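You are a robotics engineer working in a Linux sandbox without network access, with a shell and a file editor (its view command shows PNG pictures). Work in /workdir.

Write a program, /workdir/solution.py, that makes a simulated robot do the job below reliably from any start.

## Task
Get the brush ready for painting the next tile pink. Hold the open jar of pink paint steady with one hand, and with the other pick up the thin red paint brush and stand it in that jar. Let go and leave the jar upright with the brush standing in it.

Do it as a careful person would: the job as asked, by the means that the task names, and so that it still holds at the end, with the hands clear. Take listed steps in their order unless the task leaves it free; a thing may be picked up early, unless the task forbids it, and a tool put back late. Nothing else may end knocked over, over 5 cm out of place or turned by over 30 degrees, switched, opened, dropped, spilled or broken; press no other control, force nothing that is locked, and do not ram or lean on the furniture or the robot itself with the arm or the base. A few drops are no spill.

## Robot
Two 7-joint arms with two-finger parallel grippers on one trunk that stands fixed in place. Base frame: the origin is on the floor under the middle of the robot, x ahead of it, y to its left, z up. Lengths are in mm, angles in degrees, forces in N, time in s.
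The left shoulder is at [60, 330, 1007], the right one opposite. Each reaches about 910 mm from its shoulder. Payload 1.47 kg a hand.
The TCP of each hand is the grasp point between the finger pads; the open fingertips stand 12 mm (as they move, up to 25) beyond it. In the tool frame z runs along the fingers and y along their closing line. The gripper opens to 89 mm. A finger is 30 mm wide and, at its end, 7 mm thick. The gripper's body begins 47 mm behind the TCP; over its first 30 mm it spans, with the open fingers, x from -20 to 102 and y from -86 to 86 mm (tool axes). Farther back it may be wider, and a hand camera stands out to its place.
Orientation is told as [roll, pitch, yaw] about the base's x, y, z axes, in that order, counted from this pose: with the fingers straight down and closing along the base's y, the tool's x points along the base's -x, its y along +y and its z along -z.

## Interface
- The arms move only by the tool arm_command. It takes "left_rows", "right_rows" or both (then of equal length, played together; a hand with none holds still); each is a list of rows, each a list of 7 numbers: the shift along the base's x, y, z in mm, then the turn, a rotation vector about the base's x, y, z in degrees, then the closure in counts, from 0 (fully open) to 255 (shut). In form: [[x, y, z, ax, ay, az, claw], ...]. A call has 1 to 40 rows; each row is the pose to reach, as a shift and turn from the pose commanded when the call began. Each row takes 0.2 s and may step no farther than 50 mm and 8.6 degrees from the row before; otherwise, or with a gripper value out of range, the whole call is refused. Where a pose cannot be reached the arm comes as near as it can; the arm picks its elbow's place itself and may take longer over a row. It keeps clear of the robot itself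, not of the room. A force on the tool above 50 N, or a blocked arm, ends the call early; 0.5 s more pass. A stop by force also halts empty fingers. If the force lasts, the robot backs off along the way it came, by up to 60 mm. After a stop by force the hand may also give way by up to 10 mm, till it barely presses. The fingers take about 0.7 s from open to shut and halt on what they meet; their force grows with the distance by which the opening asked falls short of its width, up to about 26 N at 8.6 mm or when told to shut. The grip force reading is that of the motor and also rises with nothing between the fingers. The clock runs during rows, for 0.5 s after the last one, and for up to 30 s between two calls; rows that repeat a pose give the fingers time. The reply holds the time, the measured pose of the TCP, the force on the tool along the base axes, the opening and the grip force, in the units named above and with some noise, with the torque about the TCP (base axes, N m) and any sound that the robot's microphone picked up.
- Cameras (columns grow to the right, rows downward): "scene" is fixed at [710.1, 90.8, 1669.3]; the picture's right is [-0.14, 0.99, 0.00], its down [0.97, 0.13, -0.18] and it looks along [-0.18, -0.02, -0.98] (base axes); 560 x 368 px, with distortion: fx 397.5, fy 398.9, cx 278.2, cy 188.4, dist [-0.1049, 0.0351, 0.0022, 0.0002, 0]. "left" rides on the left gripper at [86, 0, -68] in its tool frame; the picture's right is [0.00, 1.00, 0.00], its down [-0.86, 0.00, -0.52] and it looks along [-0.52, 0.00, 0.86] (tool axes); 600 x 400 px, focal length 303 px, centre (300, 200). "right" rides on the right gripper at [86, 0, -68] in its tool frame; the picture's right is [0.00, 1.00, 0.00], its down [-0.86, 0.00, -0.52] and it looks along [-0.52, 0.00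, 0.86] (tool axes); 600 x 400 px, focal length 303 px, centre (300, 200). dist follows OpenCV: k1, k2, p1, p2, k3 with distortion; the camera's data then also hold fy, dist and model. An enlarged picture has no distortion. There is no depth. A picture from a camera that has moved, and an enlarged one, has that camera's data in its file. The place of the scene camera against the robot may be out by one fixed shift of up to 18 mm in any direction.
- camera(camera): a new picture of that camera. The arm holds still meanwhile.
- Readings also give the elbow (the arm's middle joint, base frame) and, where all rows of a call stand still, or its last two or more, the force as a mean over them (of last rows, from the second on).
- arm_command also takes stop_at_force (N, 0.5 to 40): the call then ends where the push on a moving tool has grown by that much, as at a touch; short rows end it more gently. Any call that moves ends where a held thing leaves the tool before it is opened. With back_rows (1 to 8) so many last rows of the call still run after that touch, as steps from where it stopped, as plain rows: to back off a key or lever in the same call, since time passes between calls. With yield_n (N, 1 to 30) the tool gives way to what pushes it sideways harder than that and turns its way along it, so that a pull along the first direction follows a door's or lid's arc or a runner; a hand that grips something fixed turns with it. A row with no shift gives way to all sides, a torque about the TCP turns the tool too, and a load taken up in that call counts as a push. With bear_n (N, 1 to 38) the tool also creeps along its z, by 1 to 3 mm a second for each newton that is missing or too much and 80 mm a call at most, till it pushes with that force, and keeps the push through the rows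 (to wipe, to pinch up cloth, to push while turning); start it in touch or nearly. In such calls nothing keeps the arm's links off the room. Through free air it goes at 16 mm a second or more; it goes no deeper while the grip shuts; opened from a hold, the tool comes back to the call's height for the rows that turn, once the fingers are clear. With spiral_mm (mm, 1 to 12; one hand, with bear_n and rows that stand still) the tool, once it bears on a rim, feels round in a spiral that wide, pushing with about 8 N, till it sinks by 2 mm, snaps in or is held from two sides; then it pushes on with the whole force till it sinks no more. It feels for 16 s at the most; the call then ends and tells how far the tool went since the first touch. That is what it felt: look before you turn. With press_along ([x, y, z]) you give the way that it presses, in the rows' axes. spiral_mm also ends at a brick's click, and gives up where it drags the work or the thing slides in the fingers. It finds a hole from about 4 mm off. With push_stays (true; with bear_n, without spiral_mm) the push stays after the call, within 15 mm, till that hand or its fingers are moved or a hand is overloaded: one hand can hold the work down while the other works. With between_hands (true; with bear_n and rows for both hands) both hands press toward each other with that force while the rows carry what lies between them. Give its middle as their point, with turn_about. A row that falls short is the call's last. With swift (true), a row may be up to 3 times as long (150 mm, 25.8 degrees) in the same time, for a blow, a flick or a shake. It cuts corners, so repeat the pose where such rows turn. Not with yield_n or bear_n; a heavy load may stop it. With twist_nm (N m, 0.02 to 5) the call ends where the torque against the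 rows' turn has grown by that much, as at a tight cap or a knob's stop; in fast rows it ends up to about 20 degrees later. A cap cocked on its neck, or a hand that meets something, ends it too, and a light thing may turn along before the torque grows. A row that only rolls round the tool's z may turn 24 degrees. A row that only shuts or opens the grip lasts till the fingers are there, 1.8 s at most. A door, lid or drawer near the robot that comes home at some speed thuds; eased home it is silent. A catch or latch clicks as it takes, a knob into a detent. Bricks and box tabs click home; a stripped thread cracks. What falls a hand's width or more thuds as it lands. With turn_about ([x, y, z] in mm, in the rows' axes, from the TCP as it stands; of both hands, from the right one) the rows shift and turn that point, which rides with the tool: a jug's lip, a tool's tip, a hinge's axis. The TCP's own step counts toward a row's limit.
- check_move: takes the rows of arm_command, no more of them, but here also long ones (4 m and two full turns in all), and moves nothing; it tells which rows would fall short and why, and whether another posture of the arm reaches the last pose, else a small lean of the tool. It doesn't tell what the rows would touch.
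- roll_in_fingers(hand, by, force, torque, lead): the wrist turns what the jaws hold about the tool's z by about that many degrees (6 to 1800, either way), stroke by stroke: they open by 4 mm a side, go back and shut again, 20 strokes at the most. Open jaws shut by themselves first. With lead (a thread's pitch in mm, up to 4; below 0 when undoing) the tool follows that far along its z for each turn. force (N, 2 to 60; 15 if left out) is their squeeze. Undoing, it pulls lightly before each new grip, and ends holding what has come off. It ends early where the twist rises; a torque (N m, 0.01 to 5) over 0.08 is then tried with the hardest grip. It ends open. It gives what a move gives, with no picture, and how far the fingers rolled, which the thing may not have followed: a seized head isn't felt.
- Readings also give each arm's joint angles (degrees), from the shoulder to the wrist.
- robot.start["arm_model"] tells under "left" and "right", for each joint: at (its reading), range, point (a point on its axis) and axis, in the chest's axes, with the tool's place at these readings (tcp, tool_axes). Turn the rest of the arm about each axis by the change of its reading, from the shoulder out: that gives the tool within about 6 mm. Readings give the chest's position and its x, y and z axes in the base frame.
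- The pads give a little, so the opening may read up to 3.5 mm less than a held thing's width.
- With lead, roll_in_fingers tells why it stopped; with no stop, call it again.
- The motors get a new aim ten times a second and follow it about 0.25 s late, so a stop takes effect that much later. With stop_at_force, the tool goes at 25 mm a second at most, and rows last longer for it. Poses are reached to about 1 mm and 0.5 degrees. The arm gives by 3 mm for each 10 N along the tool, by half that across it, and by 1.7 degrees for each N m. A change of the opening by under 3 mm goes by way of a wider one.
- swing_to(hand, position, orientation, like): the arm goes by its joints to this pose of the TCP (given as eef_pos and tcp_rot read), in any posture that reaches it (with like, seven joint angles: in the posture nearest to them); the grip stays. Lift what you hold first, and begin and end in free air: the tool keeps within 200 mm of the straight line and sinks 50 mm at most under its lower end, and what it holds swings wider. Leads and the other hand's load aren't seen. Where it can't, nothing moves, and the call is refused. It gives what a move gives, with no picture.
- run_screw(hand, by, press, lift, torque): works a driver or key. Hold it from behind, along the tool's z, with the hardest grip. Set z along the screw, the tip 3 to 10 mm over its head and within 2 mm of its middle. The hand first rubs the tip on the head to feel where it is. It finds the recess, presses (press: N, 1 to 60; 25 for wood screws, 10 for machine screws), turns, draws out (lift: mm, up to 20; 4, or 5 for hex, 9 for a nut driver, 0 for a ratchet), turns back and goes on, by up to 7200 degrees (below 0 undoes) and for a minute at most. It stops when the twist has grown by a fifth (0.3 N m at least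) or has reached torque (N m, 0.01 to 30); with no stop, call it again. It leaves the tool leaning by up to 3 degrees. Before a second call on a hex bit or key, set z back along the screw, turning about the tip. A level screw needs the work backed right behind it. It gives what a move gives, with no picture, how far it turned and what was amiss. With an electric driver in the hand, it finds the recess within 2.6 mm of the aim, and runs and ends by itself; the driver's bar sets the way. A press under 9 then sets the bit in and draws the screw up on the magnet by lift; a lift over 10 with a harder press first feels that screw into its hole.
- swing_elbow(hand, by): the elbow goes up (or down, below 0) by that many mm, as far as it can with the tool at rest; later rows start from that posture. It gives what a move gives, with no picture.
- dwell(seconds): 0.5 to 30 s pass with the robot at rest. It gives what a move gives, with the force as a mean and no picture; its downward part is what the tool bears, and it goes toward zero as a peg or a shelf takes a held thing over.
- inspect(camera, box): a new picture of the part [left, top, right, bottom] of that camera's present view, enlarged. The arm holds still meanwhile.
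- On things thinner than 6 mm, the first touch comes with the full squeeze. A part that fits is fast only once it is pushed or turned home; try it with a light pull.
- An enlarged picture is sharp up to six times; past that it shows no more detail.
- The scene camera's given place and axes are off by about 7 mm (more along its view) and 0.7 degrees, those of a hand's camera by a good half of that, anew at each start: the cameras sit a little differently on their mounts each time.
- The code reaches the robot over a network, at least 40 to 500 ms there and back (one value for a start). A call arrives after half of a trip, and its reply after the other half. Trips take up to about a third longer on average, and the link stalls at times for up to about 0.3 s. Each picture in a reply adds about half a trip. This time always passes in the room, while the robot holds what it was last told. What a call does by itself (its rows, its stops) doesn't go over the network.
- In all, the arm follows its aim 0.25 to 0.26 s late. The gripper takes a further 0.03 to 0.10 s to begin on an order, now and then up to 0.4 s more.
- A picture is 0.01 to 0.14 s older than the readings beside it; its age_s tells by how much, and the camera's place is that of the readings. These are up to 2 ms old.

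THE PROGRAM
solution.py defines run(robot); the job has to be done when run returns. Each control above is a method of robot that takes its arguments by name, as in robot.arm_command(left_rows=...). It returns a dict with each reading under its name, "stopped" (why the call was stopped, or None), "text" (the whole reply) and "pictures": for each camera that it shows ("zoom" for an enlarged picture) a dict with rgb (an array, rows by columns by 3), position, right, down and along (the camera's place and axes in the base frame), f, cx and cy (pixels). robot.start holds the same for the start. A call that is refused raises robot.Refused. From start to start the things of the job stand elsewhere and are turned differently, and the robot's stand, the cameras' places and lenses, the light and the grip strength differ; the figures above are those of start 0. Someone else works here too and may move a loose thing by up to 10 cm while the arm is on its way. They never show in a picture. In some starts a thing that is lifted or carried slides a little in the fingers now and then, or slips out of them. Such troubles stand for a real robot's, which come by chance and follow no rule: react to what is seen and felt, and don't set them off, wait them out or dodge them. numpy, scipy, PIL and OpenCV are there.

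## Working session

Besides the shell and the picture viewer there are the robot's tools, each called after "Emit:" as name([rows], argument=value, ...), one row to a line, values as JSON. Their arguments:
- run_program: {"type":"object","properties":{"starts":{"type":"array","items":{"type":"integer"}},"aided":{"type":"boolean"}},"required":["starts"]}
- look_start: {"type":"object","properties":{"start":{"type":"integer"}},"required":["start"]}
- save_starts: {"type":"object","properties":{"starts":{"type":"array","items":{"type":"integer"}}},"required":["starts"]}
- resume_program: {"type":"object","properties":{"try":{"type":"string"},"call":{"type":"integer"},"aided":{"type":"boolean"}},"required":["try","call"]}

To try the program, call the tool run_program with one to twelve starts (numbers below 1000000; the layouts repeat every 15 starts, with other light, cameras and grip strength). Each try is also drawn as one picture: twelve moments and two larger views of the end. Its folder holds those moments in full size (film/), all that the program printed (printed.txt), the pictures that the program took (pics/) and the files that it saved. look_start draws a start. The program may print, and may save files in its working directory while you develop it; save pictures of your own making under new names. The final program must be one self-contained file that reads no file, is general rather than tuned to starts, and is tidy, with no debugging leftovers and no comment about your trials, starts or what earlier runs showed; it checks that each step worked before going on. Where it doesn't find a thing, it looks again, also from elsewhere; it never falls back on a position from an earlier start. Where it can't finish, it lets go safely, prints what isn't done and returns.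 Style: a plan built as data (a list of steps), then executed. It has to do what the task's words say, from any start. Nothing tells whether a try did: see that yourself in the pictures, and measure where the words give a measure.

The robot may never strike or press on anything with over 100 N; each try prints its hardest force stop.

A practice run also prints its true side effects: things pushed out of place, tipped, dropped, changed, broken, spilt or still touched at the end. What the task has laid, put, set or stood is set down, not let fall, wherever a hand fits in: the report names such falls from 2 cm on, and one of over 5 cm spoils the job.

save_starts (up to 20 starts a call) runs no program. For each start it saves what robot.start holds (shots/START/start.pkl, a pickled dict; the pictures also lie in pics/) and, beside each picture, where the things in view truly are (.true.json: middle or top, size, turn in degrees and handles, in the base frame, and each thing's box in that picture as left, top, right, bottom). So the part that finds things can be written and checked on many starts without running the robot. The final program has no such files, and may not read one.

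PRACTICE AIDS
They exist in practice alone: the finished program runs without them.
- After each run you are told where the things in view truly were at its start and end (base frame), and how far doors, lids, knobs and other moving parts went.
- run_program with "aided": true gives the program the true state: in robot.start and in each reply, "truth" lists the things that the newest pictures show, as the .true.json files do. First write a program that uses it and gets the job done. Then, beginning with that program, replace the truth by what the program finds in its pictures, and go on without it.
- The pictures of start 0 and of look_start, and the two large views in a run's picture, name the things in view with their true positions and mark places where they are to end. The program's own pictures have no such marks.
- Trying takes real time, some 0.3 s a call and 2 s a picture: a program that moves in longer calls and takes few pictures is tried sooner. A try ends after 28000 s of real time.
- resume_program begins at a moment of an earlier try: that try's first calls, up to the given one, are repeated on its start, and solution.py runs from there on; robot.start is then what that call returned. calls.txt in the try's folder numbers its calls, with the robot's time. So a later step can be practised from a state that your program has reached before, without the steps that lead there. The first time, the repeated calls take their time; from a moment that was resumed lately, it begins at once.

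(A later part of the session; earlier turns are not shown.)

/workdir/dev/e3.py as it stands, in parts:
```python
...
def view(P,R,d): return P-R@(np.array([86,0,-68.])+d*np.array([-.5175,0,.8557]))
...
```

```bash
cd /workdir; cat > dev/vis.py <<'EOF'
# ---------------------------------------------------------------- cameras

class View:
    """A picture with the camera that took it; mount corrects the camera's seat."""

    def __init__(self, picture, mount=np.zeros(6)):
        self.picture = picture
        self.rgb = np.ascontiguousarray(picture["rgb"], dtype=np.uint8)
        axes = np.column_stack([picture[key] for key in ("right", "down", "along")])
        self.position = np.asarray(picture["position"], float) + axes @ mount[:3]
        self.axes = axes @ turn(mount[3:])
        self.focal = np.array([picture["f"], picture.get("fy", picture["f"])], float)
        self.centre = np.array([picture["cx"], picture["cy"]], float)
        if picture.get("dist") is not None and np.any(picture["dist"]):
            lens = np.array([[self.focal[0], 0, self.centre[0]],
                             [0, self.focal[1], self.centre[1]], [0, 0, 1]])
            self.rgb = cv2.undistort(self.rgb, lens, np.asarray(picture["dist"], float))

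    def depth(self, points):
        return (np.asarray(points) - self.position) @ self.axes[:, 2]

    def pixels(self, points):
        local = (np.asarray(points) - self.position) @ self.axes
        return self.centre + self.focal * local[..., :2] / np.maximum(local[..., 2:], 1.0)

    def rays(self, pixels):
        flat = (np.asarray(pixels, float) - self.centre) / self.focal
        return unit(np.concatenate([flat, np.ones_like(flat[..., :1])], -1) @ self.axes.T)

    def at_height(self, pixels, height):
        rays = self.rays(pixels)
        return self.position + rays * (height - self.position[2]) / rays[..., 2:]

    def shows(self, pixels, margin=0):
        size = np.array(self.rgb.shape[1::-1])
        return np.all((pixels >= margin) & (pixels <= size - 1 - margin), axis=-1)


def matched_pixels(pictures):
    """For each pair of pictures, the pixels of the features that both show."""
    sift, found = cv2.SIFT_create(1500, contrastThreshold=0.02), []
    for picture in pictures:
        grey = cv2.cvtColor(View(picture).rgb, cv2.COLOR_RGB2GRAY)
        points, marks = sift.detectAndCompute(grey, None)
        found.append((np.array([point.pt for point in points]), marks))
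    pairs = []
    for i, j in itertools.combinations(range(len(pictures)), 2):
        if min(len(found[i][0]), len(found[j][0])) < 10:
            continue
        good = [a for a, b in cv2.BFMatcher().knnMatch(found[i][1], found[j][1], k=2)
                if a.distance < 0.75 * b.distance]
        if good:
            pairs.append((i, j, found[i][0][[a.queryIdx for a in good]],
                          found[j][0][[a.trainIdx for a in good]]))
    return pairs


def fit_mount(pictures):
    """The shift and turn of a hand camera on its seat that make the rays to features meet."""
    pairs = matched_pixels(pictures)

    def misses(mount):
        views, out = [View(picture, mount) for picture in pictures], [np.zeros(0)]
        for i, j, here, there in pairs:
            a, b = views[i].rays(here), views[j].rays(there)
            base = unit(views[j].position - views[i].position)
            scale = np.hypot(np.linalg.norm(np.cross(a, base), axis=1),
                             np.linalg.norm(np.cross(b, base), axis=1))
            out.append(views[i].focal[0] * (np.cross(a, b) @ base) / scale)
        return np.concatenate(out)

    mount, usual = np.zeros(6), np.array([3, 3, 3, 0.3, 0.3, 0.3])
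    for limit in (12.0, 3.0, 1.0):
        kept = np.abs(misses(mount)) < limit
        mount = least_squares(lambda m: np.r_[misses(m)[kept], 0.3 * m / usual], mount,
                              loss="soft_l1", f_scale=0.3, x_scale=usual).x
    return mount, int(kept.sum())
EOF
cat > dev/head.py <<'EOF'
import itertools,pickle,glob,time,json,sys
import numpy as np, cv2
from scipy.optimize import least_squares
from scipy.spatial.transform import Rotation
from scipy import ndimage
UP=np.array([0,0,1.])
np.set_printoptions(precision=2,suppress=True,linewidth=200)
def unit(v): v=np.asarray(v,float); return v/np.linalg.norm(v,axis=-1,keepdims=True)
def turn(v): return Rotation.from_rotvec(v,degrees=True).as_matrix()
def thing(rep,name):
    for x in rep['truth']:
        if x['name']==name: return x
def load(d,k):
    r=pickle.load(open(glob.glob(f'{d}/k{k:02d}_*.pkl')[0],'rb')); return list(r['pictures'].values())[0],r
EOF
cat dev/head.py dev/vis.py > /tmp/t.py; cat >> /tmp/t.py <<'EOF'
M={};tiles=[]
for d in sorted(glob.glob('runs/004*')):
    for h,ks,kf in (('left',(1,2,3),4),('right',(8,9,10),11)):
        t=time.time(); m,n=fit_mount([load(d,k)[0] for k in ks]); t=time.time()-t
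        m2,n2=fit_mount([load(d,k)[0] for k in ks+(kf,kf+1)])
        p,r=load(d,kf); tcp=np.array(r['state'][h+'_eef_pos'])
        loc=lambda m:(tcp-View(p,m).position)@View(p,m).axes
        print(d[9:],h[0],m,n,round(t,1),'| at tcp',loc(m)-loc(m*0),'diff',loc(m2)-loc(m),n2); M[d,h]=m2
pickle.dump(M,open('dev/mounts.pkl','wb'))
EOF
python3 /tmp/t.py
```

```text
start0 l [-3.58 -1.03 -0.34  0.25 -0.14  0.37] 333 0.4 | at tcp [4.09 1.45 0.15] diff [-0.02 -0.12 -2.12] 1260
start0 r [ 2.53  2.62 -0.91 -0.05  0.06  0.14] 181 0.5 | at tcp [-2.56 -2.7   0.94] diff [-0.31  0.11 -1.74] 1018
start10 l [-2.59  1.7  -2.55  0.15  0.13 -0.05] 360 0.5 | at tcp [ 2.32 -1.42  2.46] diff [-0.41 -0.02 -1.24] 1300
start10 r [-3.61  2.11 -1.97 -0.07 -0.02 -0.44] 149 0.5 | at tcp [ 3.35 -2.2   2.02] diff [ 0.12 -0.03  1.38] 1076
start11 l [-1.47 -1.6  -0.3   0.32 -0.12  0.69] 417 0.5 | at tcp [2.18 2.15 0.07] diff [-1.21 -0.37 -1.26] 1429
start11 r [-0.55  4.41 -1.73  0.48  0.19 -0.25] 148 0.5 | at tcp [ 0.05 -3.52  1.42] diff [-0.16 -0.13 -2.55] 959
start12 l [ 1.47  1.72  4.94 -0.12 -0.33  0.06] 438 0.5 | at tcp [-0.87 -1.92 -4.85] diff [ 0.64 -0.18  4.99] 1591
start12 r [-0.23  2.72  0.22  0.58  0.38  0.07] 139 0.4 | at tcp [-0.41 -1.68 -0.6 ] diff [-0.16 -0.59 -1.66] 977
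start13 l [ 1.71 -5.1  -0.25 -0.02 -0.04 -0.13] 329 0.4 | at tcp [-1.74  5.06  0.27] diff [ 0.35 -0.06 -2.47] 1065
start13 r [-1.75  4.72  3.54 -0.44 -0.   -0.1 ] 154 0.4 | at tcp [ 1.7  -5.5  -3.27] diff [ 0.46  0.03 -2.63] 924
start2 l [ 0.8   2.85  0.39 -0.37 -0.05  0.49] 346 0.4 | at tcp [-0.42 -3.5  -0.16] diff [-0.15 -0.36 -2.09] 1303
start2 r [-0.32  2.38 -2.84  0.    0.05 -0.07] 150 0.4 | at tcp [ 0.18 -2.37  2.84] diff [ 0.14 -0.36 -1.4 ] 1026
start3 l [-2.9   1.83 -1.35 -0.25  0.62 -0.25] 376 0.5 | at tcp [ 1.63 -2.27  1.54] diff [-0.11  0.41 -2.25] 1328
start3 r [ 0.07 -1.17  3.74 -0.35  0.22 -0.5 ] 169 0.4 | at tcp [-0.82  0.55 -3.49] diff [0.12 0.43 0.81] 998
start4 l [ 2.19 -1.55 -6.5   0.08  0.37 -0.28] 347 0.4 | at tcp [-3.08  1.69  6.43] diff [-0.63 -0.22 -6.48] 1207
start4 r [-6.18 -2.46 -3.6  -0.16  0.15  0.04] 168 0.4 | at tcp [5.93 2.15 3.73] diff [0.18 0.26 3.09] 964
start5 l [ 3.54  5.67 -0.6   0.11  0.27 -0.22] 333 0.4 | at tcp [-4.16 -5.49  0.52] diff [-0.31 -0.01 -0.89] 1236
start5 r [-0.71  1.99  3.23 -0.09 -0.16 -0.08] 179 0.4 | at tcp [ 0.95 -2.14 -3.17] diff [ 0.15 -0.07 -1.6 ] 1058
start6 l [ 4.72  0.06 -2.51  0.08 -0.39 -0.02] 404 0.4 | at tcp [-4.02  0.09  2.48] diff [-0.5  -0.51  3.24] 1580
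start6 r [ 0.65  0.09 -0.81  0.14 -0.21  0.1 ] 158 0.4 | at tcp [-0.2   0.18  0.71] diff [-0.37 -0.29  5.43] 974
start7 l [ 0.26 -1.2  -1.02 -0.37  0.22  0.54] 370 0.4 | at tcp [-0.28  0.55  1.28] diff [ 0.03  0.61 -2.17] 1336
start7 r [ 0.93  2.57  0.41  0.36 -0.01  0.25] 168 0.4 | at tcp [-0.75 -1.92 -0.64] diff [-0.05  0.11 -2.81] 976
start8 l [ 2.9   1.59 -0.53 -0.24  0.05 -0.1 ] 373 0.4 | at tcp [-3.05 -2.03  0.68] diff [ 0.09  0.25 -6.64] 1366
start8 r [-0.68  0.67  0.05 -0.1   0.17  0.03] 174 0.5 | at tcp [ 0.39 -0.85  0.02] diff [ 0.14  0.28 -1.4 ] 1017
```

```bash
cd /workdir; sed -i 's/self.centre = np.array(\[picture\["cx"\], picture\["cy"\]\], float)/self.centre = np.array([picture["cx"], picture["cy"]], float) - 0.5/' dev/vis.py; cat dev/head.py dev/vis.py > /tmp/t.py; cat >> /tmp/t.py <<'EOF'
M={};tiles=[]
R0=np.diag([-1.,1,-1])
for d in sorted(glob.glob('runs/004*')):
    for h,ks,kf in (('left',(1,2,3,4,5),4),('right',(8,9,10,11,12),9)):
        m,n=fit_mount([load(d,k)[0] for k in ks]); M[d,h]=m
        p,r=load(d,kf); tcp=np.array(r['state'][h+'_eef_pos']); R=Rotation.from_euler('xyz',r['state'][h+'_tcp_rot'],degrees=True).as_matrix()@R0
        v=View(p,m); im=cv2.resize((255*(v.rgb[:,:,::-1]/255.)**0.55).astype(np.uint8),None,fx=2,fy=2,interpolation=cv2.INTER_CUBIC)
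        for s in (-1,1):
            for x in (15,-15):
                u=v.pixels(tcp+R@[x,s*44.4,12]); cv2.circle(im,tuple(np.round(u*2+.5).astype(int).tolist()),2,(0,0,255),-1)
        tiles.append(np.hstack([im[470:660,270:400],im[470:660,800:930]]))
cv2.imwrite('v/a.png',np.vstack([np.hstack(tiles[i:i+6]) for i in range(0,24,6)]))
pickle.dump(M,open('dev/mounts.pkl','wb'))
EOF
python3 /tmp/t.py
```

```text
(no output)
```

View /workdir/v/a.png

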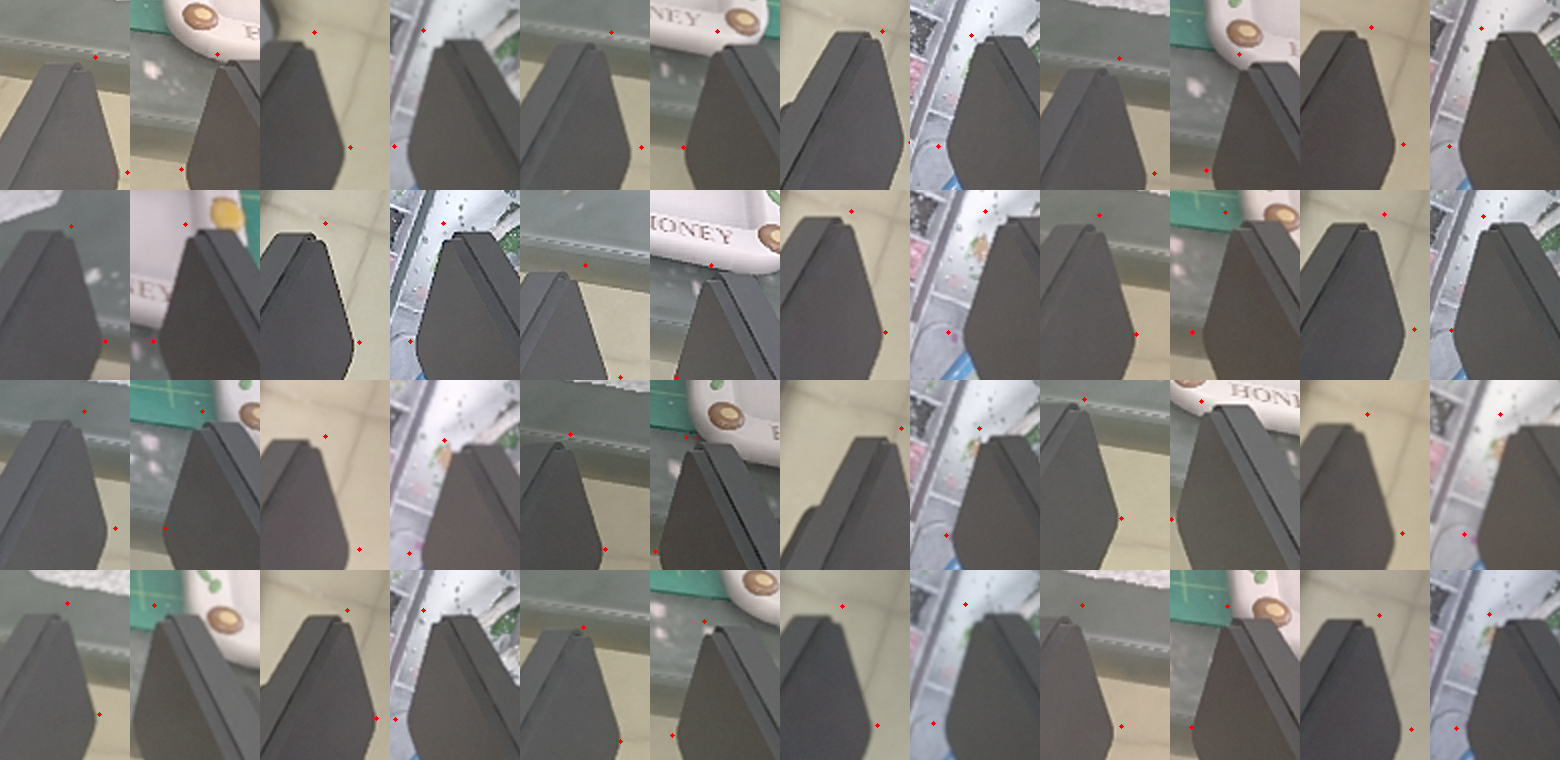

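```bash
cd /workdir; cat dev/head.py dev/vis.py > /tmp/t.py; cat >> /tmp/t.py <<'EOF'
M=pickle.load(open('dev/mounts.pkl','rb'))
np.set_printoptions(precision=2,suppress=True,linewidth=250)
def hs(v,P):
    hsv=cv2.cvtColor(cv2.GaussianBlur(v.rgb.astype(np.float32)/255,(0,0),0.6),cv2.COLOR_RGB2HSV); u=v.pixels(P); u=np.round(u[v.shows(u)]).astype(int); x=hsv[u[:,1],u[:,0]]; x[:,0]=(x[:,0]+180)%360-180
    return ' '.join(str(np.round(np.percentile(x[:,i]*(1,100,100)[i],[10,50,90])).astype(int)) for i in range(3))
for d in sorted(glob.glob('runs/004*')):
    p,r=load(d,4); v=View(p,M[d,'left']); J=np.array(thing(r,'paint jar')['centre'])
    P=J+[0,0,22]+np.random.uniform(-1,1,(500,3))*[15,15,10]
    p,r=load(d,11); w=View(p,M[d,'right']); B=np.array(thing(r,'fine paint brush')['centre'])
    Q=B+np.outer(np.linspace(-90,60,200),[.682,.731,0])
    print(d[9:],'jar',hs(v,P),' brush',hs(w,Q))
tiles=[]
for d,k in (('6',19),('2',26),('3',26),('12',26),('10',26),('13',26)):
    tiles.append(load('runs/004_start'+d,k)[0]['rgb'][:,:,::-1])
for d,k in (('6',8),('2',9),('3',12)):
    tiles.append(load('runs/004_start'+d,k)[0]['rgb'][:,:,::-1])
cv2.imwrite('v/a.png',np.vstack([np.hstack(tiles[i:i+3]) for i in range(0,9,3)]))
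EOF
python3 /tmp/t.py
```

```text
start0 jar [-24 -21 -20] [45 55 59] [48 69 93]  brush [-3 -2 -1] [51 64 71] [70 72 78]
start10 jar [-28 -25 -24] [43 52 56] [39 56 76]  brush [-8 -4 -3] [47 69 73] [67 70 75]
start11 jar [-27 -25 -24] [47 56 59] [36 55 72]  brush [-3 -2 -1] [47 68 75] [58 61 64]
start12 jar [-32 -30 -29] [45 55 59] [34 49 69]  brush [-9 -5 -4] [50 68 71] [60 65 71]
start13 jar [-33 -31 -30] [44 53 56] [44 68 84]  brush [-7 -4 -3] [40 60 70] [73 76 82]
start2 jar [-24 -20 -19] [46 56 60] [40 60 80]  brush [-9 -3 -3] [37 65 70] [55 60 67]
start3 jar [-34 -32 -31] [42 52 57] [36 53 72]  brush [-7 -4 -3] [42 64 72] [78 82 88]
start4 jar [-28 -26 -25] [43 55 59] [29 45 60]  brush [-7 -3 -3] [42 64 72] [69 73 79]
start5 jar [-27 -25 -23] [43 51 56] [45 64 86]  brush [-2 -1 -1] [47 63 70] [75 81 86]
start6 jar [-27 -23 -22] [43 52 57] [43 63 86]  brush [-4 -2 -2] [48 57 70] [75 79 86]
start7 jar [-28 -24 -23] [43 52 57] [38 58 77]  brush [-9 -4 -4] [44 63 70] [59 64 68]
start8 jar [-25 -24 -23] [47 56 59] [42 64 87]  brush [-11  -5  -4] [45 67 74] [51 54 59]
```

View /workdir/v/a.png

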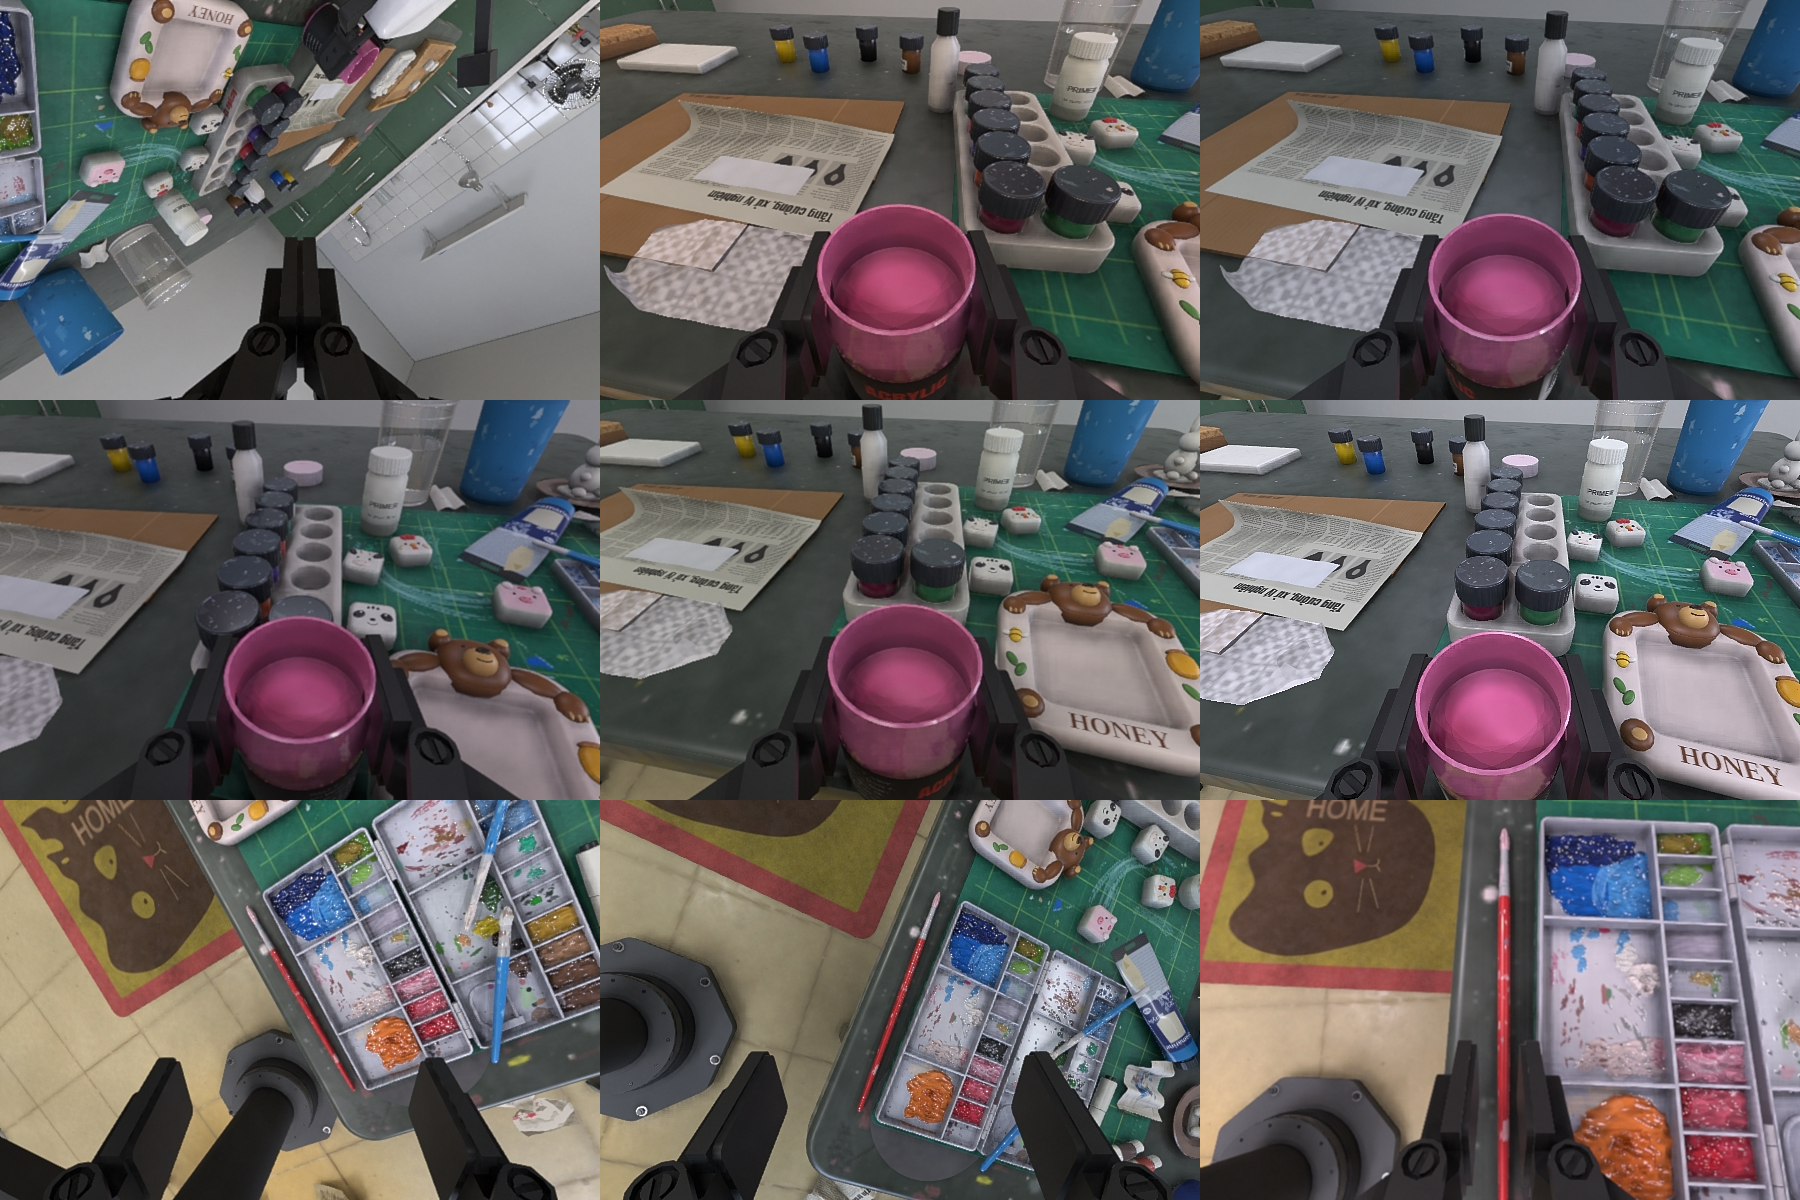

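```bash
cd /workdir; cat > dev/vis2.py <<'EOF'
JAR_HEIGHT=69.
JAR_NECK=[(0,23.3),(10,23.8),(27,24.2)]
RED_LENGTH=168.
HEAD_LENGTH=35.
# ---------------------------------------------------------------- seeing the jar

def pink_patches(view):
    """Outlines of the patches of the paint's pink, largest first."""
    smooth = cv2.GaussianBlur(view.rgb.astype(np.float32) / 255, (0, 0), 0.8)
    hue, saturation, value = cv2.split(cv2.cvtColor(smooth, cv2.COLOR_RGB2HSV))
    mask = ((hue > 305) & (hue < 349) & (saturation > 0.3) & (value > 0.15)).astype(np.uint8)
    mask = cv2.morphologyEx(mask, cv2.MORPH_CLOSE, np.ones((3, 3)))
    mask = cv2.morphologyEx(mask, cv2.MORPH_OPEN, np.ones((3, 3)))
    outlines = cv2.findContours(mask, cv2.RETR_EXTERNAL, cv2.CHAIN_APPROX_NONE)[0]
    outlines = sorted(outlines, key=cv2.contourArea, reverse=True)
    return [outline[:, 0] for outline in outlines if cv2.contourArea(outline) > 60]


def neck_points(mouth,neck=JAR_NECK):
    angles = np.linspace(0, 2 * np.pi, 90, endpoint=False)
    ring = np.column_stack([np.cos(angles), np.sin(angles), 0 * angles])
    return np.vstack([mouth + radius * ring - drop * UP for drop, radius in neck])

def redness(rgb):
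    red, green, blue = cv2.split(rgb.astype(np.float32))
    return np.clip((red - np.maximum(green, blue) - 1.3 * np.abs(green - blue)) / (red + 15), 0, 1)
def sample(view,image,points):
    pixels=view.pixels(points).astype(np.float32)
    return cv2.remap(image,pixels[...,0],pixels[...,1],cv2.INTER_LINEAR)
EOF
cat dev/head.py dev/vis.py dev/vis2.py > /tmp/t.py; cat >> /tmp/t.py <<'EOF'
M=pickle.load(open('dev/mounts.pkl','rb'))
a=np.linspace(0,2*np.pi,36,endpoint=False); D=np.c_[np.cos(a),np.sin(a)]
tiles=[];strips=[]
for d in sorted(glob.glob('runs/004*')):
    vs=[];hs=[]
    for k in (1,2,3,4,5):
        p,r=load(d,k); v=View(p,M[d,'left']); o=pink_patches(v)[0]; vs.append(v); hs.append((o@D.T).max(0)+.5)
    j=thing(r,'paint jar'); J=np.array(j['centre'])+[0,0,34.5]
    nk=lambda x:[(0,x[3]),(x[5],x[4])]
    f=lambda x:np.concatenate([(v.pixels(neck_points(x[:3],nk(x)))@D.T).max(0)+x[6]-h for v,h in zip(vs,hs)])
    s=least_squares(f,np.r_[J,23,24,27,0],loss='cauchy',f_scale=.7); print(d,j['tilt'],s.x[:3]-J,s.x[3:],np.median(abs(s.fun)).round(2),abs(s.fun).max().round(1))
    for k in (5,7):
        v=View(load(d,k)[0],M[d,'left']); o=pink_patches(v)[0]; im=v.rgb[:,:,::-1].copy(); im[o[:,1],o[:,0]]=(0,255,0); c=o.mean(0).astype(int); c[1]=min(c[1],290)
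        tiles.append(cv2.getRectSubPix(im,(190,220),c.tolist()))
    p,r=load(d,11); v=View(p,M[d,'right']); B=np.array(thing(r,'fine paint brush')['centre'])+[0,0,.4]
    S,T=np.meshgrid(np.arange(-115,115,.25),np.arange(-7,7,.25))
    st=sample(v,v.rgb,B+S[...,None]*[.682,.731,0]+T[...,None]*[-.731,.682,0]); rd=redness(st)
    strips.append(np.hstack([st[:,:,::-1],cv2.cvtColor(np.uint8(np.clip(rd*350,0,255)),8)])[:,:1520])
    w=(rd>.2).sum(0)/4; print('   ',np.array([np.median(w[i:i+40]) for i in range(50,760,40)]), S[0,w>1.5][[0,-1]])
cv2.imwrite('v/a.png',np.vstack([np.hstack(tiles[i:i+8]) for i in range(0,24,8)]+strips[:7]))
EOF
python3 /tmp/t.py
```

```text
runs/004_start0 0 [0.73 0.69 0.31] [22.79 24.99 30.13  0.72] 0.38 22.2
    [6.   6.25 6.5  6.5  7.   7.5  7.5  7.75 8.   8.25 8.25 8.25 8.5  8.5  8.5  8.25 0.   0.  ] [-101.75   57.75]
runs/004_start10 0 [-0.62  1.36  1.23] [21.85 24.01 30.8   1.55] 0.39 12.7
    [5.25 5.75 6.   4.88 6.75 7.   7.   7.5  7.5  7.75 7.75 7.75 8.   8.   8.25 8.25 0.   0.  ] [-101.    57.5]
runs/004_start11 4 [-0.26  1.31  0.33] [22.65 24.44 31.77  0.97] 0.42 24.2
    [6.62 6.   6.25 6.5  6.75 7.   7.25 7.5  7.62 7.75 7.88 8.   8.25 8.25 8.25 8.25 0.   0.  ] [-111.     59.25]
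runs/004_start12 0 [ 0.25 -0.07 -1.13] [22.56 23.95 29.11  2.24] 0.5 14.1
    [4.75 5.   5.25 2.75 5.75 6.25 6.25 6.75 6.88 7.   6.75 6.75 7.   7.   7.   7.   0.   0.  ] [-101.75   55.75]
runs/004_start13 3 [-1.11  2.16  0.91] [21.5  23.31 31.91  1.33] 0.36 7.0
    [5.5  5.75 6.25 6.   6.75 7.25 7.38 7.5  7.75 7.75 7.5  7.75 8.25 8.25 8.5  8.25 0.   0.  ] [-101.5    58.25]
runs/004_start2 3 [ 0.18 -0.13 -0.56] [22.52 24.8  30.78  0.99] 0.37 2.2
    [5.25 5.75 6.   3.38 6.5  6.75 7.   7.25 7.5  7.5  7.25 6.5  7.75 7.75 8.   8.   0.   0.  ] [-101.75   57.  ]
runs/004_start3 0 [-0.09  1.88 -0.33] [21.85 23.6  29.46  1.62] 0.5 2.0
    [5.75 6.25 6.75 6.5  7.25 7.75 8.25 8.25 8.5  8.5  8.25 8.25 8.75 8.75 9.   9.   0.   0.  ] [-101.25   59.  ]
runs/004_start4 3 [ 0.55  1.51 -0.51] [22.06 24.24 30.21  1.24] 0.4 2.1
    [5.75 6.   6.5  5.62 7.   7.25 7.5  7.75 7.75 8.   7.75 8.   8.   7.5  7.75 8.25 0.   0.  ] [-102.   57.]
runs/004_start5 0 [-0.35  0.31  0.3 ] [22.29 24.22 29.68  1.27] 0.36 13.7
    [6.25 6.5  6.5  6.75 7.   7.5  7.75 8.   8.   8.25 8.25 8.25 8.5  8.5  8.75 8.5  0.   0.  ] [-103.     57.75]
runs/004_start6 4 [-0.4   0.68 -0.91] [22.3  24.13 29.55  1.54] 0.5 2.0
    [5.75 6.   6.25 4.88 7.   7.25 7.5  7.5  7.75 7.75 7.75 7.75 8.   8.25 8.25 8.   0.   0.  ] [-102.25   57.  ]
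runs/004_start7 0 [-0.43 -1.31 -0.26] [22.   24.11 29.54  1.56] 0.31 1.4
    [5.5  6.   6.5  3.25 7.   7.25 7.75 7.75 7.75 8.   7.75 7.75 8.   8.   8.5  8.25 0.   0.  ] [-101.25   57.  ]
runs/004_start8 4 [-0.54  1.77 -0.26] [22.39 24.33 29.81  1.75] 0.48 2.2
    [5.25 5.5  5.75 5.   6.38 6.75 7.   7.5  7.5  7.75 7.5  7.25 7.5  7.5  8.   7.75 0.   0.  ] [-101.25   58.  ]
```

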